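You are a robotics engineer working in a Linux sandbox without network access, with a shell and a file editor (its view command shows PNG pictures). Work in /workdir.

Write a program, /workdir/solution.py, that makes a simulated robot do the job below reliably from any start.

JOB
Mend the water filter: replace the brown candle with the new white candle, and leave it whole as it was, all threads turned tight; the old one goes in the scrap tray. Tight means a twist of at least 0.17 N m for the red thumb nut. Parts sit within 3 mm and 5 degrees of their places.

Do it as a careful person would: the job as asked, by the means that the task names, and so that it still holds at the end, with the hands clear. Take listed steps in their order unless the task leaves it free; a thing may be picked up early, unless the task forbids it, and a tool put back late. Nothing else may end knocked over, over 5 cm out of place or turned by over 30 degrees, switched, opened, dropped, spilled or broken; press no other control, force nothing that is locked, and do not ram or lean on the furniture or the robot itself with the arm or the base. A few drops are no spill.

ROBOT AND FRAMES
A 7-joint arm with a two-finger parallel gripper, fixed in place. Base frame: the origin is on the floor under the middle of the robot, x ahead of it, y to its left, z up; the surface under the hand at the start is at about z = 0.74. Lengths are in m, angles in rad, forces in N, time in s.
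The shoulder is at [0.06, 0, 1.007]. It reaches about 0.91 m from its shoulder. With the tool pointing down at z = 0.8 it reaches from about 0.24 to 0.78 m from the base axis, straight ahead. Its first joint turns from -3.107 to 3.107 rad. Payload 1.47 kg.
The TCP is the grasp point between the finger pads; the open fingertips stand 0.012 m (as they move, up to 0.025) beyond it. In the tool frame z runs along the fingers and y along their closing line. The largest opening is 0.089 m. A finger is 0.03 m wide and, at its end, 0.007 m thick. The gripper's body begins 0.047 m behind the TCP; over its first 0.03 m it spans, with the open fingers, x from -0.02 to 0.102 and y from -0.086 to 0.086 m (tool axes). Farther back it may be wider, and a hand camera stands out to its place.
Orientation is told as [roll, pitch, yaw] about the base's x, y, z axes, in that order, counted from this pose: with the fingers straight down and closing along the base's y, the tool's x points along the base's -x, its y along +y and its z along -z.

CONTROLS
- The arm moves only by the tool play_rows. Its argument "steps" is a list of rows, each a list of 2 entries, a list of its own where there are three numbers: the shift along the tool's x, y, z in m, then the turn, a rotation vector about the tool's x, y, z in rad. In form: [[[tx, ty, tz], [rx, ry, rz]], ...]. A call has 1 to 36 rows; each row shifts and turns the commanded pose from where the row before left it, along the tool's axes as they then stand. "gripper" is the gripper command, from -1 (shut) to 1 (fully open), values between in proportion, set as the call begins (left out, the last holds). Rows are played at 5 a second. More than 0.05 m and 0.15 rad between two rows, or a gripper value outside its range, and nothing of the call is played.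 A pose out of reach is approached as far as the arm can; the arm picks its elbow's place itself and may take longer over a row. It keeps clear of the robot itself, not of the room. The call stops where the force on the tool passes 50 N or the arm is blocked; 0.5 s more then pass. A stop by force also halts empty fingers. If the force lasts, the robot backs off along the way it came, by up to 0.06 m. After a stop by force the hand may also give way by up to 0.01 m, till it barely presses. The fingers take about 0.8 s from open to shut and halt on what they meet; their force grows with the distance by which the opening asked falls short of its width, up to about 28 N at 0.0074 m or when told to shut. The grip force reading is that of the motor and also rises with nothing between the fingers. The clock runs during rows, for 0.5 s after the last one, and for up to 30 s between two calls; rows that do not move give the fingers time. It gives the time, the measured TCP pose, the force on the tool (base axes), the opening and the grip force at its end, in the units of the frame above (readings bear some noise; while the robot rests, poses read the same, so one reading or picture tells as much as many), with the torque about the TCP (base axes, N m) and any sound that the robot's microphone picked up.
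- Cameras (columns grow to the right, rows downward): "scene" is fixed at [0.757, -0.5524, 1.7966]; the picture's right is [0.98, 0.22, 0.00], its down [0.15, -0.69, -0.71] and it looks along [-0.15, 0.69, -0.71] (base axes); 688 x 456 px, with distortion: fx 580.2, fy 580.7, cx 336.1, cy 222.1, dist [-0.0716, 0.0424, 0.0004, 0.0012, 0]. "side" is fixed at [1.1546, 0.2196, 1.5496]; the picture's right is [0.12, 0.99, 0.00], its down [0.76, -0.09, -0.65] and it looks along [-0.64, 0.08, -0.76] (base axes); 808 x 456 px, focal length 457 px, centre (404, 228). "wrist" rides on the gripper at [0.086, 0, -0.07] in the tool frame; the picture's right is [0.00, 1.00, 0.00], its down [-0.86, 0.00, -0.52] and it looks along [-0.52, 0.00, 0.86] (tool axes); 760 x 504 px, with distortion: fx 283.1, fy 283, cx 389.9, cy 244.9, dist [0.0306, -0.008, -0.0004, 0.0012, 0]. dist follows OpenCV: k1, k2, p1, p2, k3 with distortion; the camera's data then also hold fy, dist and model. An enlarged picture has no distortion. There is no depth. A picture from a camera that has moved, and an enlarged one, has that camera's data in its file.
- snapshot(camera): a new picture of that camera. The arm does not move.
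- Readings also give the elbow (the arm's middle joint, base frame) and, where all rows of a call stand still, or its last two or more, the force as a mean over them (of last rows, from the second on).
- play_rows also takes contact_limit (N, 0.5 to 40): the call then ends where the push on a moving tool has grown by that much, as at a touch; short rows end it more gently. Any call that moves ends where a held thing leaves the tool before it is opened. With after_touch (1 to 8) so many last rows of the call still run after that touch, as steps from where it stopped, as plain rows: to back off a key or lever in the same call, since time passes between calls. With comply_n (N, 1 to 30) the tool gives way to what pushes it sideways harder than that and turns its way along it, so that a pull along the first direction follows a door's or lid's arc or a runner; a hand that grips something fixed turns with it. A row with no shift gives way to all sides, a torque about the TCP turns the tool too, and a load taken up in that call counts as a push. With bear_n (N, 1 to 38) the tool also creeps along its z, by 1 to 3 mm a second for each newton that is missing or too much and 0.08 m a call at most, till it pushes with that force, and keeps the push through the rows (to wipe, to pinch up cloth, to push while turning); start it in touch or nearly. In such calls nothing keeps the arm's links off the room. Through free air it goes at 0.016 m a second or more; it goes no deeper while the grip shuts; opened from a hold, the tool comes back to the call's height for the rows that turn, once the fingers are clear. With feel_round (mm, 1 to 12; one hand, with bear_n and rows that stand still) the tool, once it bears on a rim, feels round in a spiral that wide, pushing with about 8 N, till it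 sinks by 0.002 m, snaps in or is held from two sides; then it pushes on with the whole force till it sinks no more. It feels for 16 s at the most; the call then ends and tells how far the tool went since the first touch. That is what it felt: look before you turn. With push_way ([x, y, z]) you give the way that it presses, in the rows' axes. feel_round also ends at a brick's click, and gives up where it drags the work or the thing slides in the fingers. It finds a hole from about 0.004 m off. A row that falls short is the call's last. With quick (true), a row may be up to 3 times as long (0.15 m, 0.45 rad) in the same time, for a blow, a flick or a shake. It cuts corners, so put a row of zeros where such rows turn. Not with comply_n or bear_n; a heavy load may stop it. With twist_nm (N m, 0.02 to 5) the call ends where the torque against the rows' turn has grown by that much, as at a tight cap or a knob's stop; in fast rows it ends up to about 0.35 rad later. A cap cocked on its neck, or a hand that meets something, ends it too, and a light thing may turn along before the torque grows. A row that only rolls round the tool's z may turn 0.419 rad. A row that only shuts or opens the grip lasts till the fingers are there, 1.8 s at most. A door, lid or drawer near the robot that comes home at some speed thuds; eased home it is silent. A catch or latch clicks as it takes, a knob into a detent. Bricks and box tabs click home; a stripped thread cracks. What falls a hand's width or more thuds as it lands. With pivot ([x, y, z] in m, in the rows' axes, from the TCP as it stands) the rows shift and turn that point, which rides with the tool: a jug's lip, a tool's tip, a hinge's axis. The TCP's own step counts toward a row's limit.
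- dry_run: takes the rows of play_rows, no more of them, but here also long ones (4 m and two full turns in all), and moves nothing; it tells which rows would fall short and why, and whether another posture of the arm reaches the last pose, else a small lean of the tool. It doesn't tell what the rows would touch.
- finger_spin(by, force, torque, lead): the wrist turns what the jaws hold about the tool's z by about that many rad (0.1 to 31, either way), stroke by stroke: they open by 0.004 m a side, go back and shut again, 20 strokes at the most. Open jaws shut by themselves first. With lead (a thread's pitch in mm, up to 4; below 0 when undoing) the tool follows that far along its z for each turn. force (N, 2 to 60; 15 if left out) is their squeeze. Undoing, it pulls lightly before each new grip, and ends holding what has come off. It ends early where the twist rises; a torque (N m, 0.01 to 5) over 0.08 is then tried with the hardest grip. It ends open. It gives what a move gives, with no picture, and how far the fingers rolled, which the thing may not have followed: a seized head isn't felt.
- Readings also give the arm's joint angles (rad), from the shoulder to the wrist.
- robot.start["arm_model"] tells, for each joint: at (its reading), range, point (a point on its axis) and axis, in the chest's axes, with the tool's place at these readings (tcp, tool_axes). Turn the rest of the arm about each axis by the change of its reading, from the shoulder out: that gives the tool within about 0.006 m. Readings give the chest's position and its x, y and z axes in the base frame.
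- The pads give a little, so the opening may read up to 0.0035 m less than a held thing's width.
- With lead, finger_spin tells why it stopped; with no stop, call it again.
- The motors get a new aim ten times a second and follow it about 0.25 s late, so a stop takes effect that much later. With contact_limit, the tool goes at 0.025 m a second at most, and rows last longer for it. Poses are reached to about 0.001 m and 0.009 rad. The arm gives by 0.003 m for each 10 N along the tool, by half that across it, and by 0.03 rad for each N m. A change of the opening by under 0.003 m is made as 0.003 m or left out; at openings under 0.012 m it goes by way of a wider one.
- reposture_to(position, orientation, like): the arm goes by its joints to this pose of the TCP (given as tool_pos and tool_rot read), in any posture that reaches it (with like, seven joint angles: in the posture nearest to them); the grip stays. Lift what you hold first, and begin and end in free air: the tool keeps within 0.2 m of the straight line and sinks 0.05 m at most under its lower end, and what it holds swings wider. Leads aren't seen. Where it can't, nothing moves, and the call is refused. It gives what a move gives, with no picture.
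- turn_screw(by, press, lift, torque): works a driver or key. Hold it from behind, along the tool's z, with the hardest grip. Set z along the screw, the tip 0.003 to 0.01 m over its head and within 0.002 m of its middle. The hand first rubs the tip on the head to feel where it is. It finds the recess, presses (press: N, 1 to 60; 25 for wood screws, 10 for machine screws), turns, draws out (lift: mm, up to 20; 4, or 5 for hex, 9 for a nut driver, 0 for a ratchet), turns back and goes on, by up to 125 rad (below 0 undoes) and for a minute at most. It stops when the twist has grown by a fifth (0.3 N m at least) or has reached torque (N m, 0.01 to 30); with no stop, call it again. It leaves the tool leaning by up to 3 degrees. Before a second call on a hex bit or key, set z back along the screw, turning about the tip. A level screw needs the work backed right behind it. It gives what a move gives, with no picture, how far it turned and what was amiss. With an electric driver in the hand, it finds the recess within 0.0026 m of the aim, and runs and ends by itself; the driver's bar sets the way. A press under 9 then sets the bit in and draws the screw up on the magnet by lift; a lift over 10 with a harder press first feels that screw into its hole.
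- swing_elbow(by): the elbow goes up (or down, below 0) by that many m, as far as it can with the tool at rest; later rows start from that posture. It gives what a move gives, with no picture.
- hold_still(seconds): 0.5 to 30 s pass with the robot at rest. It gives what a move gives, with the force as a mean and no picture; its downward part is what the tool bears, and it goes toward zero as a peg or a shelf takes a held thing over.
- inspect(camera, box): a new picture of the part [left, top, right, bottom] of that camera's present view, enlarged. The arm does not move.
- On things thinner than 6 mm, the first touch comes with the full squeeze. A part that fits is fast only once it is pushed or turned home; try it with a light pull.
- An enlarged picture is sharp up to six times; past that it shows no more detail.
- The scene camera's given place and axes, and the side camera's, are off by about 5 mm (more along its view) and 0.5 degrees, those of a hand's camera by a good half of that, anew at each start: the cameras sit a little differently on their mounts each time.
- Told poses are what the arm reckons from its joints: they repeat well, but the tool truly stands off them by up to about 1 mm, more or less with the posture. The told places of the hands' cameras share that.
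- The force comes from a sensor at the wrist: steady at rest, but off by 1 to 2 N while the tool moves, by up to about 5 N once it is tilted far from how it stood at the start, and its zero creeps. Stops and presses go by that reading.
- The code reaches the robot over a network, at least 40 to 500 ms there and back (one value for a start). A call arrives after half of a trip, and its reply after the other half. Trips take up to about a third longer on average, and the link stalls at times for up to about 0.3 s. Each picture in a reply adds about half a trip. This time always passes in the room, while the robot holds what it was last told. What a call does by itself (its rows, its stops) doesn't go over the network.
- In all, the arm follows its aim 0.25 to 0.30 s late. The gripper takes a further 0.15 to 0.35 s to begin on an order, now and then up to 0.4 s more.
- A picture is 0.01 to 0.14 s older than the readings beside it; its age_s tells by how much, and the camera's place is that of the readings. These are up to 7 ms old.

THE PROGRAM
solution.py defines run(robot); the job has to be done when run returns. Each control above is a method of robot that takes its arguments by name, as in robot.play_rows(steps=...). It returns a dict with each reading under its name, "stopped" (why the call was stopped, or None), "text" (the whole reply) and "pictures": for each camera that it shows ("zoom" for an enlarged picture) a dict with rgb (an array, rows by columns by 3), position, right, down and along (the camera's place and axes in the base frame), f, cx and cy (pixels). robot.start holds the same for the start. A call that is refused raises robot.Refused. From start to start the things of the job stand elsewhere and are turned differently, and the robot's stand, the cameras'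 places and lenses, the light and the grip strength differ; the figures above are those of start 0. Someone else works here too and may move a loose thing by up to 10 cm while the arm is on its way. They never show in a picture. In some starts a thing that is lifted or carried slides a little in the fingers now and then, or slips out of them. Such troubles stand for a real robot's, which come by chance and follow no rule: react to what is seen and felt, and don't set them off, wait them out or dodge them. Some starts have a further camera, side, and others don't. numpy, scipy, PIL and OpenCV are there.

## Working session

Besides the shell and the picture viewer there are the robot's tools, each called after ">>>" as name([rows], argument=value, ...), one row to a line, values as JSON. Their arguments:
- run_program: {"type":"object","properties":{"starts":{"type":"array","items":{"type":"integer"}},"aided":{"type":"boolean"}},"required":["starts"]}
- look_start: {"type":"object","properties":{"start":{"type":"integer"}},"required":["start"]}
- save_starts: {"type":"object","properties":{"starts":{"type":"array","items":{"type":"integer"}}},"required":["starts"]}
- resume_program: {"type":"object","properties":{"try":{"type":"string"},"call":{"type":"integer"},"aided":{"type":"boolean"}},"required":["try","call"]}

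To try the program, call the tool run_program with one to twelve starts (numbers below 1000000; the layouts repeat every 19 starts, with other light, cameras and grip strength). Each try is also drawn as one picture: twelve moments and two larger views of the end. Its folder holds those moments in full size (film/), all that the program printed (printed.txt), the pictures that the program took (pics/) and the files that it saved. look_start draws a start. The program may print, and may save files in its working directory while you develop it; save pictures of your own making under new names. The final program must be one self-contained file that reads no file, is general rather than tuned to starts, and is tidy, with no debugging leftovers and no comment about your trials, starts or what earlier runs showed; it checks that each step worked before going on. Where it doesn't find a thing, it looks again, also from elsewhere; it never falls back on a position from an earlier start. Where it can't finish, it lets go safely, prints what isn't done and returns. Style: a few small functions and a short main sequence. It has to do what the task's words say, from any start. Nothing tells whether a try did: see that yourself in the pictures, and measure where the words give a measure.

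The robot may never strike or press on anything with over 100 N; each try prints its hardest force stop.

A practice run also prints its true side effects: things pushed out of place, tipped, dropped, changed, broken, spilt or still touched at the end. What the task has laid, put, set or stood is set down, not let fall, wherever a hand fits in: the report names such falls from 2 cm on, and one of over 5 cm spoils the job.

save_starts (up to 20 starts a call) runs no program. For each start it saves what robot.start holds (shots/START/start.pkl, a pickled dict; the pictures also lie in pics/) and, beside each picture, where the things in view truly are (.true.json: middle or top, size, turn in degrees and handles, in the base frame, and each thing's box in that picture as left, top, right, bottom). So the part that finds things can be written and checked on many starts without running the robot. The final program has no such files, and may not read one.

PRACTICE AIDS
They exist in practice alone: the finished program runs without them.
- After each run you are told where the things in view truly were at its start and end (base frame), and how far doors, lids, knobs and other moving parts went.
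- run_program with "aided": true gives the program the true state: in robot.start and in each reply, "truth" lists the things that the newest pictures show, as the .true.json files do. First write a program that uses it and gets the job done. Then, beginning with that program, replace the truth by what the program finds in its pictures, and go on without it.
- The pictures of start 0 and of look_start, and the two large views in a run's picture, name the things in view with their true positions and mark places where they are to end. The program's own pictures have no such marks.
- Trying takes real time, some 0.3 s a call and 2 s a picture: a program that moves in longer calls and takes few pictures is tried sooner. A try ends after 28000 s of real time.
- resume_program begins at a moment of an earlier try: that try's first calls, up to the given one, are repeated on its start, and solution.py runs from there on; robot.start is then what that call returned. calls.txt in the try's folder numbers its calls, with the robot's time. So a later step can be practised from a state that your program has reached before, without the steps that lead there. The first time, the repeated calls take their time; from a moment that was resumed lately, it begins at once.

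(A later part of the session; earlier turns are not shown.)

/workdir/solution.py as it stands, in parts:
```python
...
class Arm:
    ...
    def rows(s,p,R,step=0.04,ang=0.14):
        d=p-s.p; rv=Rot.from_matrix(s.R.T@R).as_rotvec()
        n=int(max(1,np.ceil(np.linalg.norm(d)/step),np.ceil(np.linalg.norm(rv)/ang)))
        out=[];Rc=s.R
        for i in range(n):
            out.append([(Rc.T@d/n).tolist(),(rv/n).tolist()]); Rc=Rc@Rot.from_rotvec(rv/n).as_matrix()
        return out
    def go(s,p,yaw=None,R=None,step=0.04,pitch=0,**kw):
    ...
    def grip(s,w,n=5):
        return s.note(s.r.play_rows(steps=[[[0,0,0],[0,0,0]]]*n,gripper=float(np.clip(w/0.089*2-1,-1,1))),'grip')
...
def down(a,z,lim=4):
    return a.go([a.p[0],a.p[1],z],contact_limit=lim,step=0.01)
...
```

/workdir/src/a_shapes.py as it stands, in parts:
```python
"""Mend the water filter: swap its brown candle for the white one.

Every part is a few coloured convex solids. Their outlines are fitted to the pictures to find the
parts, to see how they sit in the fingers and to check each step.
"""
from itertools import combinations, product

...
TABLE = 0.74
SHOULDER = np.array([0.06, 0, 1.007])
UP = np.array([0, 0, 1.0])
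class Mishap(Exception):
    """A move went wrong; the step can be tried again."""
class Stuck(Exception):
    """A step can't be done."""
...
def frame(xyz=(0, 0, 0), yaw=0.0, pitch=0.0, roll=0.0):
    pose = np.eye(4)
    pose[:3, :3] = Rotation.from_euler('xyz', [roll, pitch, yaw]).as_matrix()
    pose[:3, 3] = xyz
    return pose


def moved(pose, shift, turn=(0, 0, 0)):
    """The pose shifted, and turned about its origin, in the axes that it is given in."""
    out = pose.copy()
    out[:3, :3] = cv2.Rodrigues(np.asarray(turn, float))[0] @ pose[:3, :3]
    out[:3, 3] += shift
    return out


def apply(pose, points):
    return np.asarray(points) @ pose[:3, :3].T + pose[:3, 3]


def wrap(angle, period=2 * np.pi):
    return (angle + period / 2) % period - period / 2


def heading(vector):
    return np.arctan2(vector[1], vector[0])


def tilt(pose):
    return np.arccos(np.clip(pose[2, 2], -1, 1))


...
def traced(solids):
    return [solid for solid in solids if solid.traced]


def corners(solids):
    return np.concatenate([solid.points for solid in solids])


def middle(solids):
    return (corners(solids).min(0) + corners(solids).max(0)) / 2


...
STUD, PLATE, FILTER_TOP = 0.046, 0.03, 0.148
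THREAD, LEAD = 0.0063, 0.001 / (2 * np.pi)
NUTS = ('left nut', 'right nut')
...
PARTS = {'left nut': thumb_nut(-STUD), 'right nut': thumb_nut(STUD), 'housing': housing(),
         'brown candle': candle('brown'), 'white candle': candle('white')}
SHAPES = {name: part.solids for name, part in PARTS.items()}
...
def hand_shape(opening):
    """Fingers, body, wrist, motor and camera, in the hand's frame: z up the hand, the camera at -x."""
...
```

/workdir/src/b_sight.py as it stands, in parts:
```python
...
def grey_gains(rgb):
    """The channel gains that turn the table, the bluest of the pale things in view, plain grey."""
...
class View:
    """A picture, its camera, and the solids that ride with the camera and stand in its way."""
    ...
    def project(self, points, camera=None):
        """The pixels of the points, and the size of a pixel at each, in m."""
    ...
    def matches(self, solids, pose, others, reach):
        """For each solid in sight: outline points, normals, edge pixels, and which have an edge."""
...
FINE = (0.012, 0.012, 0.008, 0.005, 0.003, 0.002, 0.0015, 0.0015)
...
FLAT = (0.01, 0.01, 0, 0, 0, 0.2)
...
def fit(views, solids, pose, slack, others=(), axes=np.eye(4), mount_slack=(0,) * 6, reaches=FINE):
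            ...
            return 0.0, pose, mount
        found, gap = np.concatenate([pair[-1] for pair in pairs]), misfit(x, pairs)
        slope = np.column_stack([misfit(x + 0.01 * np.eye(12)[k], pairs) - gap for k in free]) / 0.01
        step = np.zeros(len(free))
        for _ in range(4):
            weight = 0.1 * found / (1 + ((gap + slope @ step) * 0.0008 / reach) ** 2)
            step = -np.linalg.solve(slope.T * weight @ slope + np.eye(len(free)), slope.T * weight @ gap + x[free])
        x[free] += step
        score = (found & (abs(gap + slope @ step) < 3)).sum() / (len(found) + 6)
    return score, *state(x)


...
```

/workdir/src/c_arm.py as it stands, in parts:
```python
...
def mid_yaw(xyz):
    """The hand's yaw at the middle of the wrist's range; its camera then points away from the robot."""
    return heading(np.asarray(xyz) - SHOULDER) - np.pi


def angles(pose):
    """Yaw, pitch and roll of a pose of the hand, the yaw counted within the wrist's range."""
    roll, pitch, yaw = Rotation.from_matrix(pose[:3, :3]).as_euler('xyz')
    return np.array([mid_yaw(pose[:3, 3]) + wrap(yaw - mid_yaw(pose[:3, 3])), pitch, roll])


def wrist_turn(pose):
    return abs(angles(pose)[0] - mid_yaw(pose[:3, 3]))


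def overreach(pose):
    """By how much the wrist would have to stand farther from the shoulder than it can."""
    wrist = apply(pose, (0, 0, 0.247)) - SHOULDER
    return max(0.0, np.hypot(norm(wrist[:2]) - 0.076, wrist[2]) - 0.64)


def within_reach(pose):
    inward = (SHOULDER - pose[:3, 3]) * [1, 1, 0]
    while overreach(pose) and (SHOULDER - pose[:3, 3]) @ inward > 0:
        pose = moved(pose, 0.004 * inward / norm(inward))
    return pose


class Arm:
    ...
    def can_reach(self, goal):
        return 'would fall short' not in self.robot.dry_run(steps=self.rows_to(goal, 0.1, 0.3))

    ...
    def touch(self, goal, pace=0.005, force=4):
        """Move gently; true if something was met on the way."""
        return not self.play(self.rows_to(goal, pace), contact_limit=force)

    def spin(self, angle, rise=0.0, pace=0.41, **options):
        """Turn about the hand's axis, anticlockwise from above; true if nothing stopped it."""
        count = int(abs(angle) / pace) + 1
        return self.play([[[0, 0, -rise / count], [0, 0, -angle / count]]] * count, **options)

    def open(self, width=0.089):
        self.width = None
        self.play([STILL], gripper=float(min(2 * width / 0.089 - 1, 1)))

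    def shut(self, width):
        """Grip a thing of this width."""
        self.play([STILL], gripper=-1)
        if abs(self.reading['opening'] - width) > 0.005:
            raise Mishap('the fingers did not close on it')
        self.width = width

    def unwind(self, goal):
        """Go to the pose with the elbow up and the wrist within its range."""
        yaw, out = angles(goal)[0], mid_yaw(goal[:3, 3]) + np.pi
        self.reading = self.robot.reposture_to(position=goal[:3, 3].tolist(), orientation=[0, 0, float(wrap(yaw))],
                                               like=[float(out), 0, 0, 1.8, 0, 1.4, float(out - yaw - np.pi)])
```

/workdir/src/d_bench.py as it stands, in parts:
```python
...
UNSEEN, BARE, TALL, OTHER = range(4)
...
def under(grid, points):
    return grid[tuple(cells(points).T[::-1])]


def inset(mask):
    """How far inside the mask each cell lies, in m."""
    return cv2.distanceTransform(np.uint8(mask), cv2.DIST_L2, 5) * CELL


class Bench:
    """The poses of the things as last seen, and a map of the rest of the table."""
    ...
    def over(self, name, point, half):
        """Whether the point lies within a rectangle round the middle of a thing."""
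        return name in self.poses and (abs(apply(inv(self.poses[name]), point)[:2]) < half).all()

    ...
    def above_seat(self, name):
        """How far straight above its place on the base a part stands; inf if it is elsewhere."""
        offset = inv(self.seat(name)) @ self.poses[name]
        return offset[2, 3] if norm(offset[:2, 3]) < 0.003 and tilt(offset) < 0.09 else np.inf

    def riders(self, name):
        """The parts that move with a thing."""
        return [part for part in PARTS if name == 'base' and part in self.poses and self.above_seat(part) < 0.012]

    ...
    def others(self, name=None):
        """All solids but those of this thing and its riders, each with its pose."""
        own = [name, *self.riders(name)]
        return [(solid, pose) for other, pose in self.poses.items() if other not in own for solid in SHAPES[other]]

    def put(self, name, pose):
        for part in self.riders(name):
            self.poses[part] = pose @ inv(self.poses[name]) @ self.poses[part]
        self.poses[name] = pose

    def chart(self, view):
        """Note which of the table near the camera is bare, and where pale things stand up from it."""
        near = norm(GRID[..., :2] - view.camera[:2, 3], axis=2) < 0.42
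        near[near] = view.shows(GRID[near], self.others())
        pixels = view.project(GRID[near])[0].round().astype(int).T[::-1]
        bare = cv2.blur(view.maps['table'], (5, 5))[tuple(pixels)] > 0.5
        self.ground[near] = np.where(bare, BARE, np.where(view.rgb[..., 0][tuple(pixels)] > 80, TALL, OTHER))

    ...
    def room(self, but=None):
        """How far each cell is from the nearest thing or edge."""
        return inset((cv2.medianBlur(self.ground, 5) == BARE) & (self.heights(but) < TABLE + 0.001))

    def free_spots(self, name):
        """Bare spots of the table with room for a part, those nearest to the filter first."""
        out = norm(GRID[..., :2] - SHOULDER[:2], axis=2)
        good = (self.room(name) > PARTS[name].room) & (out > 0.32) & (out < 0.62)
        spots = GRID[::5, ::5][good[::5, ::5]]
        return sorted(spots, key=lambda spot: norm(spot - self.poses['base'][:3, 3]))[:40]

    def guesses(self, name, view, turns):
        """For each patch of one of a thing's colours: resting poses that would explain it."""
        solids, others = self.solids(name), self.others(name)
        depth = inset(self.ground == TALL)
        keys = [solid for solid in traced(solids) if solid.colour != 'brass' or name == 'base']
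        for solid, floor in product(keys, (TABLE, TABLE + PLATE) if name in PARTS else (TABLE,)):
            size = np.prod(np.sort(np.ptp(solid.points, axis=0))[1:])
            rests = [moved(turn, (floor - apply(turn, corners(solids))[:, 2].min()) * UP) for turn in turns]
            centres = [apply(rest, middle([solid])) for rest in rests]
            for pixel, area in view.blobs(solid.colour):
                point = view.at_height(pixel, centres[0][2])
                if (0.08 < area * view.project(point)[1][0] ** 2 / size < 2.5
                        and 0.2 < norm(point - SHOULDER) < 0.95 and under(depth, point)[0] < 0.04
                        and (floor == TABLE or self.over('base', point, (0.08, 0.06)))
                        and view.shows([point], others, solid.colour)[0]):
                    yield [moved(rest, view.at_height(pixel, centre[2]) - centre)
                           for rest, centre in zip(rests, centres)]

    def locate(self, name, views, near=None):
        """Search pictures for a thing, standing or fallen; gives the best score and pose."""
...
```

```bash
cd /workdir; python3 - <<'E'
s=open('src/d_bench.py').read()
s=s.replace("""        depth = inset(self.ground == TALL)
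""","""        likely = (inset(self.ground == TALL) < 0.04) & (inset(self.ground != BARE) < 0.09) | (name == 'base')
""").replace("and under(depth, point)[0] < 0.04","and under(likely, point)[0]")
open('src/d_bench.py','w').write(s)
s=open('src/b_sight.py').read()
s=s.replace("(len(found) + 6)","(len(found) + 10)")
open('src/b_sight.py','w').write(s)
E
cat > src/e_job.py <<'E'


# ---------------------------------------------------------------- looking and travelling

HIGH = 1.06                     # above all that stands on the table
CRUISE = TABLE + FILTER_TOP + 0.017


class Scout:
    """Carries the hand about and keeps the bench up to date."""

    def __init__(self, robot):
        self.robot, self.arm, self.bench = robot, Arm(robot), Bench()
        self.lens = View(robot.start['pictures']['wrist'], (1, 1, 1))
        self.perch = inv(self.arm.pose) @ self.lens.camera
        self.gains, self.mount = None, np.eye(4)
        self.held, self.grip = None, None

    def hang(self):
        """How far the hand, with what it holds, can reach below the TCP."""
        load = apply(self.grip, corners(SHAPES[self.held])) if self.held else np.zeros((1, 3))
        return max(0.03, norm(load, axis=1).max())

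    def travel(self, goal, level=CRUISE):
        """Go up, across and down to the goal, clear of the filter."""
        def above(pose):
            return within_reach(moved(pose, max(0, level + self.hang() - pose[2, 3]) * UP))
        for pose in (above(self.arm.pose), above(goal), goal):
            if norm(pose - self.arm.pose) > 0.003:
                self.arm.go(pose, 0.03 if self.held else 0.04)

    def home_yaw(self, point):
        """The yaw at which the fingers close across the filter's bar."""
        yaw = heading(self.bench.poses['base'][:, 0])
        return yaw if wrist_turn(frame(point, yaw)) < 2.8 else yaw + np.pi

    def hover(self, point, yaw=None, level=CRUISE):
        yaw = self.home_yaw(point) if yaw is None else yaw
        yaw = mid_yaw(point) + np.clip(wrap(yaw - mid_yaw(point)), -2.8, 2.8)
        self.travel(within_reach(frame((*point[:2], level + self.hang()), yaw)), level)

    def picture(self, points=None, load=True):
        """A view from the wrist camera, enlarged round the points if there are any."""
        hand = self.arm.pose
        if points is None:
            picture = self.robot.snapshot(camera='wrist')['pictures']['wrist']
        else:
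            size = self.lens.size
            pixels = np.clip(self.lens.project(points, hand @ self.perch @ self.mount)[0], 0, size)
            half = size / 2 * np.clip((np.ptp(pixels, axis=0) / size).max() + 0.12, 0.2, 0.99)
            centre = np.clip((pixels.min(0) + pixels.max(0)) / 2, half, size - 1 - half)
            box = [int(edge) for edge in (*(centre - half), *(centre + half))]
            picture = self.robot.inspect(camera='wrist', box=box)['pictures']['zoom']
        if self.gains is None:
            self.gains = grey_gains(picture['rgb'])
        ahead = [(solid, hand) for solid in hand_shape(self.arm.reading['opening'])[:3]]
        if self.held and load:
            ahead += [(solid, hand @ self.grip) for solid in SHAPES[self.held]]
        return View(picture, self.gains, self.mount, ahead)

    def close_up(self, name, pose):
        return self.picture(apply(pose, corners(traced(self.bench.solids(name)))))

    def overviews(self, point):
        """Views from high up: round the point, then round the filter, then over the whole table."""
        base = self.bench.poses['base']
        places = [point] + [apply(base, (x, -0.1, 0)) for x in (-0.2, 0.2)] * bool(base[2, 3] > 0)
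        places += [SHOULDER + 0.45 * np.array([np.cos(a), np.sin(a), 0]) for a in (0.5, -0.3, 1.2)]
        for place, flip in product(places, (0, np.pi)):
            self.hover(place, self.home_yaw(place) + flip, HIGH)
            view = self.picture()
            self.bench.chart(view)
            yield view

    def glance(self, name):
        """Look from where the hand is whether a thing is still about where it was, and note its pose."""
        bench, pose = self.bench, self.bench.poses[name]
        on_base = name in bench.riders('base')
        slack = (0.0003, 0.0003, 0.005, 0, 0, 0.005) if on_base else FLAT
        score, pose, _ = fit([self.close_up(name, pose)], bench.solids(name), pose, slack, bench.others(name))
        if score > 0.5:
            bench.put(name, pose)
        return score > 0.5

    def search(self, name, point):
        """Find a thing that is not where it was: from high up, then close by from two sides."""
        for view in self.overviews(point):
            score, pose = self.bench.locate(name, [view])
            if score > 0.3:
                near, views = self.bench.middle(name, pose), []
                for turn in (-1, 1):
                    self.hover(near, mid_yaw(near) + turn)
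                    views.append(self.close_up(name, pose))
                score, pose = self.bench.locate(name, views, near)
                if score > 0.5:
                    return self.bench.put(name, pose)
        raise Stuck(f'the {name} is nowhere to be seen')

    def find(self, name):
        """Make sure where a thing is."""
        if name in self.bench.riders('base'):
            self.find('base')
        elif name in self.bench.poses:
            self.hover(self.bench.middle(name))
        if name not in self.bench.poses or not self.glance(name):
            self.search(name, self.bench.middle(name) if name in self.bench.poses else self.arm.pose[:3, 3])

    def calibrate(self, pose):
        """Look at the filter from four sides, which tells both its pose and how the camera is mounted."""
        views = []
        for turn in (2.3, 0.8, -0.8, -2.3):
            self.hover(pose[:3, 3], mid_yaw(pose[:3, 3]) + turn)
            views.append(self.close_up('base', pose))
        score, pose, mount = fit(views, self.bench.solids('base'), pose, (0.01, 0.01, 0.0005, 0, 0, 0.1),
                                 mount_slack=(0.003,) * 3 + (0.006,) * 3)
        if score > 0.6:
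            self.mount = mount
            self.bench.put('base', pose)
        return score > 0.6

    def survey(self):
        """Find the filter, the new candle and the tray, and chart the table round them."""
        bench = self.bench
        bench.poses = {'base': frame(-UP)}
        bench.poses.update({name: bench.seat(name) for name in PARTS if name != 'white candle'})
        scene = self.robot.start['pictures']['scene']
        score, pose = bench.locate('base', [View(scene, grey_gains(scene['rgb']))])
        if score > 0.3:
            bench.put('base', pose)
        point = apply(pose, (0, -0.08, 0)) if score > 0.3 else self.arm.pose[:3, 3]
        self.arm.unwind(within_reach(frame((*point[:2], HIGH + 0.03), self.home_yaw(point))))
        for view in self.overviews(point):
            score, pose = bench.locate('base', [view])
            if score > 0.55 and self.calibrate(pose):
                break
        else:
            raise Stuck('the filter is nowhere to be seen')
        views = list(islice(self.overviews(apply(bench.poses['base'], (0, -0.08, 0))), 2))
        for name in ('tray', 'white candle'):
            score, pose = max((bench.locate(name, [view]) for view in views), key=lambda result: result[0])
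            if score > 0.3:
                bench.put(name, pose)
            self.find(name)


# ---------------------------------------------------------------- handling the parts

YAWS = np.arange(24) * np.pi / 12
STANDOFF = 0.055
SWING = 2.6                     # half a stroke of the wrist
TIGHT = 0.24                    # N m
PROBES = [(0, 0), (0.0015, 0), (-0.0015, 0), (0, 0.0015), (0, -0.0015), (0.003, 0), (-0.003, 0)]


def backed(pose, distance):
    return moved(pose, distance * pose[:3, 2])


def lowest(pose, solids):
    return apply(pose, corners(solids))[:, 2].min()


class Fitter(Scout):
    """Takes the parts off and puts them on."""

    def choose(self, name, options):
        """Of (penalty, hand pose) pairs, the reachable pose with the least penalty and crowding."""
        crowding = self.bench.crowding(name, PARTS[name].width + 0.02)
        ranked = [(penalty + crowding(pose) + 0.001 * abs(wrap(angles(pose)[0] - self.home_yaw(pose[:3, 3]))), pose)
                  for penalty, pose in options if wrist_turn(pose) < 2.85 and not overreach(moved(pose, 0.04 * UP))]
        for _, pose in sorted(ranked, key=lambda option: option[0])[:40]:
            if self.arm.can_reach(pose):
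                return pose
        raise Stuck(f'the arm does not reach where the {name} is or has to go')

    def grasp(self, name, yaw, pitch=0.0):
        """The hand's pose that holds a part, with the fingertips clear of what it rests on."""
        part, pose = PARTS[name], self.bench.poses[name]
        hand = backed(frame(apply(pose, part.hold[int(tilt(pose) > 0.7)] * UP), yaw, pitch), part.depth)
        sunk = lowest(pose, part.solids) + 0.0005 - lowest(hand, hand_shape(part.width))
        return backed(hand, max(sunk, 0) / np.cos(pitch))

    def grasps(self, name):
        """Ways to take a part. A fallen one is taken leaning toward its top, to be tipped upright."""
        pose = self.bench.poses[name]
        lean = -0.35 if name in NUTS else -0.5
        if tilt(pose) > 2.5:
            ways = [(0, yaw, lean) for yaw in YAWS]
        elif tilt(pose) > 0.3:
            yaw = heading(-pose[:3, 2])
            ways = [(0, yaw, lean * min(tilt(pose), 1)), (0.02, yaw, 0), (0.03, yaw + np.pi, 0)]
        else:
            yaws = heading(pose[:3, 0]) + YAWS[::12] if name == 'housing' else self.home_yaw(pose[:3, 3]) + YAWS
            ways = [(0.1 * pitch, yaw, pitch) for yaw in yaws for pitch in (0, 0.25)]
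        return [(penalty, self.grasp(name, yaw, pitch)) for penalty, yaw, pitch in ways]

    def reach_for(self, name, yaw, pitch):
        """Bring the open fingers round a part, after a last look at it."""
        self.arm.open(PARTS[name].width + 0.02)
        self.travel(within_reach(backed(self.grasp(name, yaw, pitch), STANDOFF)))
        before = self.bench.poses[name]
        if not self.glance(name) or norm(self.bench.poses[name][:3, 3] - before[:3, 3]) > 0.015:
            raise Mishap('it is no longer where it was')
        goal = self.grasp(name, yaw, pitch)
        self.arm.go(within_reach(backed(goal, STANDOFF - 0.005)), exact=True)
        if self.arm.touch(goal):
            raise Mishap('the fingers met something on their way')
        self.arm.go(goal, exact=True)

    def strokes(self, name, way):
        """Turn a nut stroke by stroke, off (way 1) or on (-1). After each, with the nut still in
        the fingers, yields whether the stroke ran freely."""
        arm, bench = self.arm, self.bench
        yaw = mid_yaw(bench.seat(name)[:3, 3]) - way * SWING
        self.reach_for(name, yaw, 0)
        for _ in range(14):
            height = bench.above_seat(name)
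            rise = np.clip(height + way * 2 * SWING * LEAD, 0, THREAD) - height
            arm.shut(PARTS[name].width)
            free = arm.spin(way * 2 * SWING, rise, **({'twist_nm': 0.1} if way < 0 else {}))
            bench.poses[name] = moved(bench.seat(name), (height + rise) * UP)
            yield free
            arm.open(PARTS[name].width + 0.01)
            arm.spin(wrap(yaw - mid_yaw(arm.pose[:3, 3])) + mid_yaw(arm.pose[:3, 3]) - angles(arm.pose)[0])
            arm.go(self.grasp(name, yaw))
        raise Mishap('it turns without coming to an end')

    def unscrew(self, name):
        """Turn a nut till a light pull lifts it off its stud."""
        for _ in self.strokes(name, 1):
            if self.bench.above_seat(name) > THREAD - 0.0002:
                hand = self.arm.pose
                if not self.arm.touch(moved(hand, 0.012 * UP), 0.002, 5):
                    return hand
                self.arm.go(hand)

    def pick(self, name):
        bench, arm = self.bench, self.arm
        if name in NUTS and name in bench.riders('base'):
            hand = self.unscrew(name)
        else:
            self.reach_for(name, *angles(self.choose(name, self.grasps(name)))[:2])
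            arm.shut(PARTS[name].width)
            hand = arm.pose
        self.held, self.grip = name, inv(hand) @ bench.poses.pop(name)
        self.grip[1, 3] -= apply(self.grip, PARTS[name].hold[0] * UP)[1]
        arm.go(within_reach(moved(hand, max(CRUISE + self.hang() - hand[2, 3], 0.02) * UP)), 0.012)

    def check_grip(self):
        """See how the held part sits in the fingers now."""
        hand, solids = self.arm.pose, SHAPES[self.held]
        view = self.picture(apply(hand @ self.grip, corners(solids)), load=False)
        guesses = [hand @ frame(-drop * UP, pitch=swing) @ self.grip for drop in (0, 0.012) for swing in (0, -0.25, 0.25)]
        score, pose = best_fit([view], solids, guesses, (0.002, 0.0003, 0.005, 0.005, 0.1, 0.03), axes=hand)
        if score > 0.35:
            self.grip = inv(hand) @ pose

    def righting(self):
        """The hand's pitch that stands the held part up or, if that is too much, lays it level."""
        needed = wrap(-np.arctan2(self.grip[0, 2], self.grip[2, 2]))
        pitch = next(angle for angle in wrap(needed + np.array([0, -1, 1, 2]) * np.pi / 2) if -0.5 < angle < 1.3)
        return min(pitch, 1.08)

    def release(self):
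        name, self.held = self.held, None
        self.bench.poses[name] = self.arm.pose @ self.grip
        self.arm.open(PARTS[name].width + 0.02)
        self.arm.go(within_reach(backed(self.arm.pose, STANDOFF)), 0.02)

    def set_down(self, spots, pitches):
        """Lower the held part by touch on the best of the spots, and let go."""
        name, options = self.held, []
        fingers = hand_shape(PARTS[name].width)
        for yaw, pitch in product(self.home_yaw(spots[0]) + YAWS[::2], pitches):
            turn = frame(yaw=yaw, pitch=pitch)
            foot = apply(turn @ self.grip, middle(SHAPES[name]))
            foot[2] = min(lowest(turn @ self.grip, SHAPES[name]), lowest(turn, fingers) + 0.001)
            options += [(0.2 * norm(spot - spots[0]) + 0.2 * abs(pitch - pitches[0]), moved(turn, spot - foot))
                        for spot in spots]
        goal = self.choose(name, options)
        self.travel(moved(goal, 0.035 * UP))
        self.arm.touch(moved(goal, 0.008 * UP))
        self.arm.touch(moved(goal, -min(0.005, lowest(goal, fingers) - spots[0][2]) * UP), 0.002, 3)
        if self.arm.pose[2, 3] > goal[2, 3] + 0.012:
            raise Mishap('it met something above the place where it was to stand')
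        self.release()

    def park(self):
        """Set the held part on a bare spot of the table, as upright as the hand can turn it."""
        for _ in range(3):
            spots = self.bench.free_spots(self.held)
            self.hover(spots[0] if spots else apply(self.bench.poses['base'], (-0.25, -0.1, 0)))
            self.bench.chart(self.picture())
            if spots and under(self.bench.room(), spots[0])[0] > PARTS[self.held].room - 0.01:
                self.check_grip()
                return self.set_down(self.bench.free_spots(self.held) or spots, [self.righting()])
        raise Stuck('there is no bare spot on the table')

    def scrap(self):
        self.find('tray')
        self.check_grip()
        spot = self.bench.poses['tray'][:3, 3] + 0.004 * UP
        inward = (SHOULDER - spot) * [1, 1, 0] / norm((SHOULDER - spot)[:2])
        level = min(wrap(-np.arctan2(self.grip[0, 2], self.grip[2, 2]) + np.arange(4) * np.pi / 2), key=abs)
        self.set_down([spot, spot + 0.012 * inward], level + np.arange(8) * 0.09)

    def seating(self):
        """The hand's pose that puts the held part in its place on the base."""
        seat, pitch = self.bench.seat(self.held), self.righting()
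        yaw = self.home_yaw(seat[:3, 3])
        if self.held == 'housing':
            yaw -= wrap(heading((frame(pitch=pitch) @ self.grip)[:3, 0]), np.pi)
        turn = frame(yaw=yaw, pitch=pitch)
        return moved(turn, seat[:3, 3] - (turn @ self.grip)[:3, 3])

    def mount_part(self):
        """Lower the held part on its peg or studs, feeling about a little where it lands on them."""
        name, arm = self.held, self.arm
        entry, rest = PARTS[name].entry, THREAD * (name in NUTS)
        self.find('base')
        for probe in PROBES:
            self.check_grip()
            if tilt(self.grip) > 0.25:
                break
            goal = self.seating() @ frame((*probe, 0))
            arm.go(moved(goal, (arm.pose[2, 3] - goal[2, 3]) * UP), exact=True)
            if arm.touch(moved(goal, (entry + 0.006) * UP)):
                break
            arm.go(moved(goal, (entry + 0.006) * UP), exact=True)
            arm.touch(moved(goal, (rest - 0.004) * UP), 0.002)
            if arm.pose[2, 3] < goal[2, 3] + rest + 0.0035:
                self.release()
                self.bench.poses[name] = moved(self.bench.seat(name), rest * UP)
                return
            arm.go(moved(arm.pose, (goal[2, 3] + entry + 0.008 - arm.pose[2, 3]) * UP), 0.01)
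        self.park()

    def back_off(self):
        """After a mishap: leave whatever the fingers are at, and note a part that got away."""
        if self.held and self.arm.reading['opening'] < PARTS[self.held].width / 2:
            self.bench.poses[self.held] = moved(self.arm.pose @ self.grip, -UP)
            self.held = None
        if not self.held:
            self.arm.open(max(self.arm.reading['opening'] + 0.012, 0.04))
        self.arm.go(within_reach(moved(self.arm.pose, max(CRUISE + self.hang() - self.arm.pose[2, 3], 0.01) * UP)), 0.012)

    def until(self, name, done, action):
        """Look at a part and act on it, again and again, till it is seen to be done."""
        for _ in range(10):
            try:
                if not self.held:
                    self.find(name)
                    if done():
                        return
                action()
            except Mishap as mishap:
                print(f'The {name}: {mishap}. Trying again.')
                self.back_off()
        raise Stuck(f'the {name} would not go to its place')

    def bring(self, name, done, deliver):
        def action():
            if not self.held:
                self.pick(name)
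            deliver()
        self.until(name, done, action)

    def set_aside(self, name):
        def stands_clear():
            pose = self.bench.poses[name]
            return tilt(pose) < 0.2 and not self.bench.over('base', pose[:3, 3], (0.11, 0.09))
        self.bring(name, stands_clear, self.park)

    def throw_out(self, name):
        def in_tray():
            point = self.bench.middle(name)
            return self.bench.over('tray', point, (0.04, 0.045)) and point[2] < TABLE + 0.05
        self.bring(name, in_tray, self.scrap)

    def put_on(self, name):
        def on_its_seat():
            return self.bench.above_seat(name) < 0.003 + THREAD * (name in NUTS)
        self.bring(name, on_its_seat, lambda: self.park() if tilt(self.grip) > 0.25 else self.mount_part())

    def tighten(self, name):
        """Run a nut down and twist it tight; done once it has held the twist and is seen to be down."""
        held_twist = []

        def run_down():
            bound = False
            for free in self.strokes(name, -1):
                if not free:
                    self.arm.spin(0.03)
                    if not self.arm.spin(-0.6, pace=0.03, twist_nm=TIGHT):
                        break
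            held_twist.append(True)
            self.arm.open(PARTS[name].width + 0.02)
            self.arm.go(backed(self.arm.pose, STANDOFF), 0.02)
        self.until(name, lambda: held_twist and self.bench.above_seat(name) < 0.0015, run_down)

    def finish(self):
        """Take the hand away, and look over the filter once more."""
        self.find('base')
        self.hover(apply(self.bench.poses['base'], (0, -0.12, 0)), level=HIGH)

    def give_up(self):
        """Set down what is held, and take the hand away."""
        try:
            if self.held:
                self.park()
            self.back_off()
        except (Mishap, Stuck, self.robot.Refused):
            self.arm.touch(moved(self.arm.pose, (TABLE - self.arm.pose[2, 3]) * UP)) if self.held else None
            self.arm.open()


def run(robot):
    fitter = Fitter(robot)
    steps = [('find the parts', fitter.survey),
             *((f'take off the {name}', partial(fitter.set_aside, name)) for name in (*NUTS, 'housing')),
             ('put the brown candle in the tray', partial(fitter.throw_out, 'brown candle')),
             *((f'put on the {name}', partial(fitter.put_on, name)) for name in ('white candle', 'housing', *NUTS)),
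             *((f'tighten the {name}', partial(fitter.tighten, name)) for name in NUTS),
             ('check the filter', fitter.finish)]
    for k, (title, step) in enumerate(steps):
        try:
            step()
        except (Mishap, Stuck, robot.Refused) as trouble:
            print(f'Stopped: {trouble}. Not done: {", ".join(title for title, _ in steps[k:])}.')
            return fitter.give_up()
    print('The filter is mended.')
E
sed -i 's/^from itertools import combinations, product/from functools import partial\nfrom itertools import combinations, islice, product/' src/a_shapes.py
cat > src/z_debug.py <<'E'


# ================= DEBUG
import time as _time, functools as _ft
from PIL import Image as _Image
_S = {'job': None, 'n': 0, 'depth': 0, 'truth': {}}
def _clock(): return _S['job'].arm.reading['clock'] if _S['job'] else 0
def _log(*a): print('%6.1f' % _clock(), ' ' * _S['depth'], *a)
def _p(pose): return None if pose is None else '(%.4f %.4f %.4f y%.2f t%.2f)' % (*pose[:3, 3], heading(pose[:3, 0]), tilt(pose))
def _draw(v, solids, pose, others=()):
    im = np.clip(v.rgb, 0, 255).astype(np.uint8).copy()
    for pts, n, goal, found in v.matches(solids, pose, others, 0.0015):
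        for (u, w), f in zip(v.project(apply(pose, pts))[0], found):
            cv2.circle(im, (int(round(u)), int(round(w))), 1, (0, 255, 0) if f else (255, 0, 255), -1)
    return im
def _save(tag, views, solids, pose, others=()):
    _S['n'] += 1
    _Image.fromarray(np.hstack([_draw(v, solids, pose, others) for v in views])).save('d%03d_%s.jpg' % (_S['n'], tag.replace(' ', '_')), quality=80)
    return 'd%03d' % _S['n']
def _name(solids):
    return '+'.join(s.colour for s in solids[:2]) + ('+%d' % len(solids) if len(solids) > 3 else '')
_fit, _best = fit, best_fit
def fit(views, solids, pose, slack, others=(), axes=np.eye(4), mount_slack=(0,) * 6, reaches=FINE):
    r = _fit(views, solids, pose, slack, others, axes, mount_slack, reaches)
    if reaches is FINE:
        _log('fit', _name(solids), '%.2f' % r[0], _p(r[1]), 'd', ((r[1] - pose)[:3, 3] * 1000).round(1), _save(_name(solids), views[:2], solids, r[1], others),
             *(['mount', (r[2][:3, 3] * 1000).round(1)] if mount_slack[0] else []))
    return r
def best_fit(views, solids, guesses, slack, others=(), axes=np.eye(4)):
    t = _time.process_time(); r = _best(views, solids, guesses, slack, others, axes)
    _log('best', _name(solids), len(guesses), '%.1fs %.2f' % (_time.process_time() - t, r[0]), _p(None if r[1] is None else inv(axes) @ r[1]), _save(_name(solids), views, solids, r[1], others) if r[1] is not None else '')
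    return r
def _trace(cls, name):
    f = getattr(cls, name)
    def g(self, *a, **k):
        _log(name, *[x for x in a if isinstance(x, str)], _p(self.grip) if name in ('release', 'park', 'mount_part', 'scrap') else ''); _S['depth'] += 1
        try: return f(self, *a, **k)
        finally: _S['depth'] -= 1
    setattr(cls, name, g)
for _n in 'survey search set_aside throw_out put_on tighten pick park scrap mount_part release back_off finish give_up'.split(): _trace(Fitter, _n)
_init = Fitter.__init__
def _i(self, robot): _init(self, robot); _S['job'] = self
Fitter.__init__ = _i
_play = Arm.play
def _pl(self, rows, **o):
    try: return _play(self, rows, **o)
    finally:
        r = self.reading
        if r['stopped'] or 'contact_limit' in o or 'twist_nm' in o or abs(rows[0][1][2]) > 0.2 and self.width:
            _log('.', len(rows), *o.values(), r['tool_pos'], 'j7', r['joint angles'][-1], 'F', r['contact_force'], 'T', r['wrist_torque'][2], 'o', r['opening'], r['gripper_force'], (r['stopped'] or '')[:50])
Arm.play = _pl
E
cat > w/build.sh <<'E'
#!/bin/bash
cd /workdir; cat src/[a-y]_*.py > solution.py
for f in "$@"; do cat src/$f.py >> solution.py; done
python3 -c "import ast;ast.parse(open('solution.py').read())" && wc -l solution.py
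E
chmod +x w/build.sh; w/build.sh z_debug; python3 -m pyflakes solution.py 2>&1 | head
```

```text
1078 solution.py
python3.13: No module named pyflakes
```

```bash
cd /workdir; python3 - <<'E'
s=open('src/e_job.py').read()
a=s.index('    def strokes(');b=s.index('    def pick(')
s=s[:a]+'''    def regrips(self, name, way):
        """Grip a nut again and again, with the wrist wound back to turn it off (way 1) or on (-1)."""
        arm, yaw = self.arm, mid_yaw(self.bench.seat(name)[:3, 3]) - way * SWING
        self.reach_for(name, yaw, 0)
        for _ in range(16):
            arm.shut(PARTS[name].width)
            yield
            arm.open(PARTS[name].width + 0.01)
            arm.spin(yaw - angles(arm.pose)[0])
            arm.go(self.grasp(name, yaw))
        raise Mishap('it turns without coming to an end')

    def stroke(self, name, way, **limit):
        """Turn the gripped nut through the wrist's range, following its thread; true if it ran freely."""
        height = self.bench.above_seat(name)
        rise = np.clip(height + way * 2 * SWING * LEAD, 0, THREAD) - height
        self.bench.poses[name] = moved(self.bench.seat(name), (height + rise) * UP)
        return self.arm.spin(way * 2 * SWING, rise, **limit)

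    def unscrew(self, name):
        """Turn a nut till a light pull lifts it off its stud; gives the hand's pose before that pull."""
        for _ in self.regrips(name, 1):
            self.stroke(name, 1)
            if self.bench.above_seat(name) > THREAD - 0.0002:
                hand = self.arm.pose
                if not self.arm.touch(moved(hand, 0.012 * UP), 0.002, 5):
                    return hand
                self.arm.go(hand)

    def twist_home(self, zero):
        """Turn the gripped nut on in small steps; true once it holds the twist that makes it tight."""
        for _ in range(30):
            self.arm.spin(-0.05)
            if self.arm.reading['wrist_torque'][2] - zero > TIGHT:
                return True
        return False

    def screw_down(self, name):
        running, zero = True, self.arm.reading['wrist_torque'][2]
        for _ in self.regrips(name, -1):
            if running:
                running = self.stroke(name, -1, twist_nm=0.1)
            elif self.twist_home(zero):
                break
            else:
                running = True
        self.arm.open(PARTS[name].width + 0.02)
        self.arm.go(backed(self.arm.pose, STANDOFF), 0.02)
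        self.tight.add(name)

'''+s[b:]
a=s.index('    def tighten(');b=s.index('    def finish(')
s=s[:a]+'''    def tighten(self, name):
        self.until(name, lambda: name in self.tight and self.bench.above_seat(name) < 0.0015,
                   partial(self.screw_down, name))

'''+s[b:]
s=s.replace('''    """Takes the parts off and puts them on."""
''','''    """Takes the parts off and puts them on."""

    def __init__(self, robot):
        super().__init__(robot)
        self.tight = set()
''')
s=s.replace('''            self.bench.poses[self.held] = moved(self.arm.pose @ self.grip, -UP)
            self.held = None
''','''            name, self.held = self.held, None
            below, seat = frame((*self.arm.pose[:2, 3], TABLE), angles(self.arm.pose)[0]), self.bench.seat(name)
            back = norm((below - seat)[:2, 3]) < 0.01
            self.bench.poses[name] = moved(seat, THREAD * (name in NUTS) * UP) if back else below
''')
s=s.replace("(0.002, 0.0003, 0.005, 0.005, 0.1, 0.03), axes=hand)","(0.002, 0.0003, 0.005, 0.005, 0.1, 0.03),\n                               self.bench.others(), hand)")
open('src/e_job.py','w').write(s)
s=open('src/z_debug.py').read()
s=s.replace("or abs(rows[0][1][2]) > 0.2 and self.width","or abs(rows[0][1][2]) > 0.04 and self.width and not any(rows[0][0][:2])")
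s=s.replace("def _i(self, robot): _init(self, robot); _S['job'] = self","""class _Spy:
    def __init__(s, r): s._r = r
    def __getattr__(s, k):
        f = getattr(s._r, k)
        if k not in ('snapshot', 'inspect'): return f
        def g(**a):
            r = f(**a); _S['truth'] = r.get('truth') or []; return r
        return g
def _i(self, robot): _init(self, _Spy(robot)); _S['job'] = self
def _true(name, pose):
    key = {'left nut': 'red thumb nut', 'right nut': 'red thumb nut', 'housing': 'filter housing', 'base': 'filter base', 'tray': 'scrap tray'}.get(name, name)
    c = apply(pose, (0, 0, corners(SHAPES[name])[:, 2].max() / 2))
    if name == 'base': c = apply(pose, (0, -0.0085, 0.074))
    T = sorted((t for t in _S['truth'] if t['name'] == key), key=lambda t: norm(np.array(t.get('centre', t.get('top'))) - c))
    if T: _log('   true', name, ((c - T[0].get('centre', T[0].get('top'))) * 1000).round(1), 'tilt', T[0].get('tilt'), round(np.degrees(tilt(pose))))
_put = Bench.put
def _pu(self, name, pose): _put(self, name, pose); _true(name, pose)
Bench.put = _pu
_cg = Fitter.check_grip
def _c(self): _cg(self); _true(self.held, self.arm.pose @ self.grip)
Fitter.check_grip = _c""")
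open('src/z_debug.py','w').write(s)
E
w/build.sh z_debug
```

```text
1116 solution.py
```

>>> run_program(starts=[1,14], aided=true)

```text
start 1: the program crashed; ended at 372 s after 197 calls; force stops 0; side effects: none; picture: runs/009_start1/film.png
truly, at the start (base frame, m): filter base middle [0.566, 0.185, 0.814], turned -42.0 degrees; white candle middle [0.488, 0.342, 0.78], turned -69.0 degrees; filter housing middle [0.572, 0.191, 0.821], turned -42.0 degrees; red thumb nut middle [0.537, 0.222, 0.88], turned -42.0 degrees; red thumb nut middle [0.606, 0.16, 0.88], turned -42.0 degrees; brown candle middle [0.572, 0.191, 0.81], turned -42.0 degrees; scrap tray top [0.748, 0.057, 0.744], turned -22.0 degrees; milk powder sachet middle [0.503, 0.1, 0.748], turned -42.0 degrees
truly, at the end (base frame, m): filter base middle [0.566, 0.185, 0.814], turned -42.0 degrees; white candle middle [0.488, 0.342, 0.78], turned -69.0 degrees; filter housing middle [0.572, 0.191, 0.821], turned -41.0 degrees; red thumb nut middle [0.561, 0.339, 0.747], turned 6.0 degrees; red thumb nut middle [0.44, 0.259, 0.747], turned 124.0 degrees; brown candle middle [0.571, 0.191, 0.81], turned -42.0 degrees; scrap tray top [0.748, 0.057, 0.744], turned -22.0 degrees; water filter leaflet middle [0.549, 0.519, 0.883], turned -42.0 degrees; milk powder sachet middle [0.503, 0.1, 0.748], turned -42.0 degrees; lamp shade middle [0.362, 0.736, 0.979], turned to 0.0 degrees (shut -50.0, open 40.0)
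truly, parts that move: locking tab turns from 0 (shut) to 90 (open) degrees: -0 at the start, -0 to -0 on the way, -0 at the end; locking tongue turns from 0 (shut) to 60 (open) degrees: -6 at the start, -6 to -6 on the way, -6 at the end; cardboard box lid turns from 0 (shut) to 180 (open) degrees: 179.5 at the start, 179.5 to 179.5 on the way, 179.5 at the end; tuck flap turns from 0 (shut) to 90 (open) degrees: 3 at the start, 3 to 3 on the way, 3 at the end; lamp shade turns from -50 (shut) to 40 (open) degrees: 0 at the start, 0 to 0 on the way, 0 at the end; lamp gooseneck turns from -70 (shut) to 70 (open) degrees: -0 at the start, -0 to -0 on the way, -0 at the end
<run_path>.Mishap: it slipped out of the fingers

During handling of the above exception, another exception occurred:

Traceback (most recent call last):
  File "solution.py", line 1024, in give_up
    self.park()
    ~~~~~~~~~^^
  File "solution.py", line 1082, in g
    try: return f(self, *a, **k)
                ~^^^^^^^^^^^^^^^
  File "solution.py", line 916, in park
    self.hover(spots[0] if spots else apply(self.bench.poses['base'], (-0.25, -0.1, 0)))
    ~~~~~~~~~~^^^^^^^^^^^^^^^^^^^^^^^^^^^^^^^^^^^^^^^^^^^^^^^^^^^^^^^^^^^^^^^^^^^^^^^^^^
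  File "solution.py", line 636, in hover
    self.travel(within_reach(frame((*point[:2], level + self.hang()), yaw)), level)
    ~~~~~~~~~~~^^^^^^^^^^^^^^^^^^^^^^^^^^^^^^^^^^^^^^^^^^^^^^^^^^^^^^^^^^^^^^^^^^^^
  File "solution.py", line 626, in travel
    self.arm.go(pose, 0.03 if self.held else 0.04)
    ~~~~~~~~~~~^^^^^^^^^^^^^^^^^^^^^^^^^^^^^^^^^^^
  File "solution.py", line 430, in go
    if not self.play(self.rows_to(goal, pace) + [STILL]):
           ~~~~~~~~~^^^^^^^^^^^^^^^^^^^^^^^^^^^^^^^^^^^^
  File "solution.py", line 1111, in _pl
    try: return _play(self, rows, **o)
                ~~~~~^^^^^^^^^^^^^^^^^
  File "solution.py", line 407, in play
    raise Mishap('it slipped out of the fingers')
<run_path>.Mishap: it slipped out of the fingers

During handling of the above exception, another exception occurred:

Traceback (most recent call last):
  File "solution.py", line 1044, in run
    return fitter.give_up()
           ~~~~~~~~~~~~~~^^
  File "solution.py", line 1082, in g
    try: return f(self, *a, **k)
                ~^^^^^^^^^^^^^^^
  File "solution.py", line 1027, in give_up
    self.arm.touch(moved(self.arm.pose, (TABLE - self.arm.pose[2, 3]) * UP)) if self.held else None
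    ~~~~~~~~~~~~~~^^^^^^^^^^^^^^^^^^^^^^^^^^^^^^^^^^^^^^^^^^^^^^^^^^^^^^^^^^
  File "solution.py", line 435, in touch
    return not self.play(self.rows_to(goal, pace), contact_limit=force)
               ~~~~~~~~~^^^^^^^^^^^^^^^^^^^^^^^^^^^^^^^^^^^^^^^^^^^^^^^
  File "solution.py", line 1111, in _pl
    try: return _play(self, rows, **o)
                ~~~~~^^^^^^^^^^^^^^^^^
  File "solution.py", line 407, in play
    raise Mishap('it slipped out of the fingers')
<run_path>.Mishap: it slipped out of the fingers

start 14: the program ran to its end; ended at 694 s after 371 calls; force stops 0; side effects: none; picture: runs/009_start14/film.png
truly, at the start (base frame, m): filter base middle [0.675, 0.259, 0.814], turned -57.0 degrees; white candle middle [0.553, 0.415, 0.78], turned -60.0 degrees; filter housing middle [0.682, 0.263, 0.821], turned -57.0 degrees; red thumb nut middle [0.656, 0.302, 0.88], turned -57.0 degrees; red thumb nut middle [0.707, 0.225, 0.88], turned -57.0 degrees; brown candle middle [0.682, 0.263, 0.81], turned -57.0 degrees; scrap tray top [0.821, 0.159, 0.744], turned -31.0 degrees
truly, at the end (base frame, m): filter base middle [0.675, 0.259, 0.814], turned -57.0 degrees; white candle middle [0.682, 0.264, 0.81], turned -61.0 degrees; filter housing middle [0.461, 0.318, 0.791], turned -57.0 degrees; red thumb nut middle [0.54, 0.259, 0.747], turned 113.0 degrees; red thumb nut middle [0.561, 0.339, 0.747], turned -53.0 degrees; brown candle middle [0.833, 0.161, 0.784], turned -177.0 degrees; scrap tray top [0.821, 0.159, 0.744], turned -31.0 degrees; water filter leaflet middle [0.626, 0.597, 0.883], turned -42.0 degrees; lamp shade middle [0.433, 0.807, 0.979], turned to 0.0 degrees (shut -50.0, open 40.0); milk powder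 sachet middle [0.592, 0.192, 0.748], turned -57.0 degrees; lamp gooseneck middle [0.371, 0.841, 0.967], turned to -0.0 degrees (shut -70.0, open 70.0); lunch box lid middle [0.734, 0.796, 0.802], turned -54.0 degrees; can of kidney beans middle [0.938, 0.459, 0.908], turned 65.0 degrees; locking tongue middle [0.932, 0.575, 1.017], turned to -6.0 degrees (shut 0.0, open 60.0); locking tab middle [0.94, 0.567, 1.001], turned to -0.0 degrees (shut 0.0, open 90.0); desk lamp middle [0.345, 0.845, 0.808], turned -45.0 degrees
truly, parts that move: locking tab turns from 0 (shut) to 90 (open) degrees: -0 at the start, -0 to -0 on the way, -0 at the end; locking tongue turns from 0 (shut) to 60 (open) degrees: -6 at the start, -6 to -6 on the way, -6 at the end; lamp shade turns from -50 (shut) to 40 (open) degrees: 0 at the start, 0 to 0 on the way, 0 at the end; cardboard box lid turns from 0 (shut) to 180 (open) degrees: 179.5 at the start, 179.5 to 179.5 on the way, 179.5 at the end; tuck flap turns from 0 (shut) to 90 (open) degrees: 3 at the start, 3 to 3 on the way, 3 at the end; lamp gooseneck turns from -70 (shut) to 70 (open) degrees: -0 at the start, -0 to -0 on the way, -0 at the end; lamp neck turns from -35 (shut) to 30 (open) degrees: 0.2 at the start, 0.2 to 0.2 on the way, 0.2 at the end; lamp button slides from 0 (shut) to 3 (open) mm: -0 at the start, -0 to -0 on the way, -0 at the end
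0.7400 y-1.00 t0.00) d [-0.8  1.1  0. ] d035
 473.9       true base [-0.9  1.   0. ] tilt 0 0
 473.9    best blue+white 6 0.1s 0.58 (-0.0002 0.0006 -0.0748 y0.96 t0.01) d036
 473.9       true white candle [ 0.2  0.6 -0.8] tilt 1 0
 483.3    . 22 4 [0.6814, 0.2634, 0.8752] j7 -1.642 F [0.5, 0.2, -0.7] T -0.01 o 0.0355 28.2 
 491.4    . 17 4 [0.6813, 0.2644, 0.8448] j7 -1.634 F [0.1, -0.1, 0.5] T 0.0 o 0.0355 27.8 stopped in row 17: the force on the tool changed b
 491.4    release (-0.0002 0.0006 -0.0748 y0.96 t0.01)
 498.2   fit blue+brass+8 0.85 (0.6821 0.2634 0.7400 y-0.98 t0.00) d [ 0.8 -1.2  0. ] d037
 498.2      true base [-0.  -0.3  0. ] tilt 0 0
 498.2   fit blue+white 0.00 (0.6821 0.2634 0.7700 y-0.98 t0.00) d [0. 0. 0.] d038
 498.2   search white candle 
 503.6    best blue+white 18 0.2s 0.55 (0.7290 0.4895 0.7583 y-1.79 t1.57) d039
 516.0    best blue+white 34 0.7s 0.35 (0.6983 0.4640 0.7939 y2.35 t1.46) d040
 525.3    best blue+white 15 0.2s 0.25 (0.6984 0.5062 0.7583 y2.57 t1.57) d041
 533.0    best blue+white 15 0.2s 0.26 (0.7200 0.4780 0.7583 y2.28 t1.57) d042
 540.7    best blue+white 18 0.2s 0.29 (0.2738 0.2102 0.7583 y2.36 t1.57) d043
 548.4    best blue+white 9 0.1s 0.50 (0.5647 0.1584 0.7583 y2.16 t1.57) d044
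 560.1    best blue+white 26 0.6s 0.23 (0.6601 0.2376 0.7663 y-0.84 t1.77) d045
 569.4    best blue+white 15 0.2s 0.20 (0.8370 0.1623 0.7400 y-0.01 t0.00) d046
 577.2    best blue+white 24 0.2s 0.35 (0.7356 0.4826 0.7583 y2.97 t1.57) d047
 589.6    best blue+white 37 0.8s 0.19 (0.7039 0.4862 0.7513 y-0.92 t0.12) d048
 598.8    best blue+white 42 0.4s 0.67 (0.2866 0.8561 0.7583 y0.09 t1.57) d049
 610.6    best blue+white 0 0.0s 0.00 None 
 619.4    best blue+white 9 0.1s 0.41 (0.2442 -0.0994 0.7583 y1.58 t1.57) d050
 633.3    best blue+white 26 0.6s 0.20 (0.1796 -0.0862 0.7289 y1.63 t1.85) d051
 640.9    best blue+white 21 0.2s 0.59 (0.5397 0.0514 0.7583 y-2.34 t1.57) d052
 651.0    best blue+white 0 0.0s 0.00 None 
 657.9    best blue+white 30 0.3s 0.53 (0.4872 0.3196 0.7583 y1.85 t1.57) d053
 670.7    best blue+white 0 0.0s 0.00 None 
 679.0    best blue+white 12 0.2s 0.32 (0.6334 0.5723 0.7583 y2.79 t1.57) d054
 689.7    best blue+white 16 0.4s 0.25 (0.6123 0.5640 0.8127 y2.23 t1.23) d055
Stopped: the white candle is nowhere to be seen. Not done: put on the white candle, put on the housing, put on the left nut, put on the right nut, tighten the left nut, tighten the right nut, check the filter.
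 689.7  give_up 
 689.7   back_off
```

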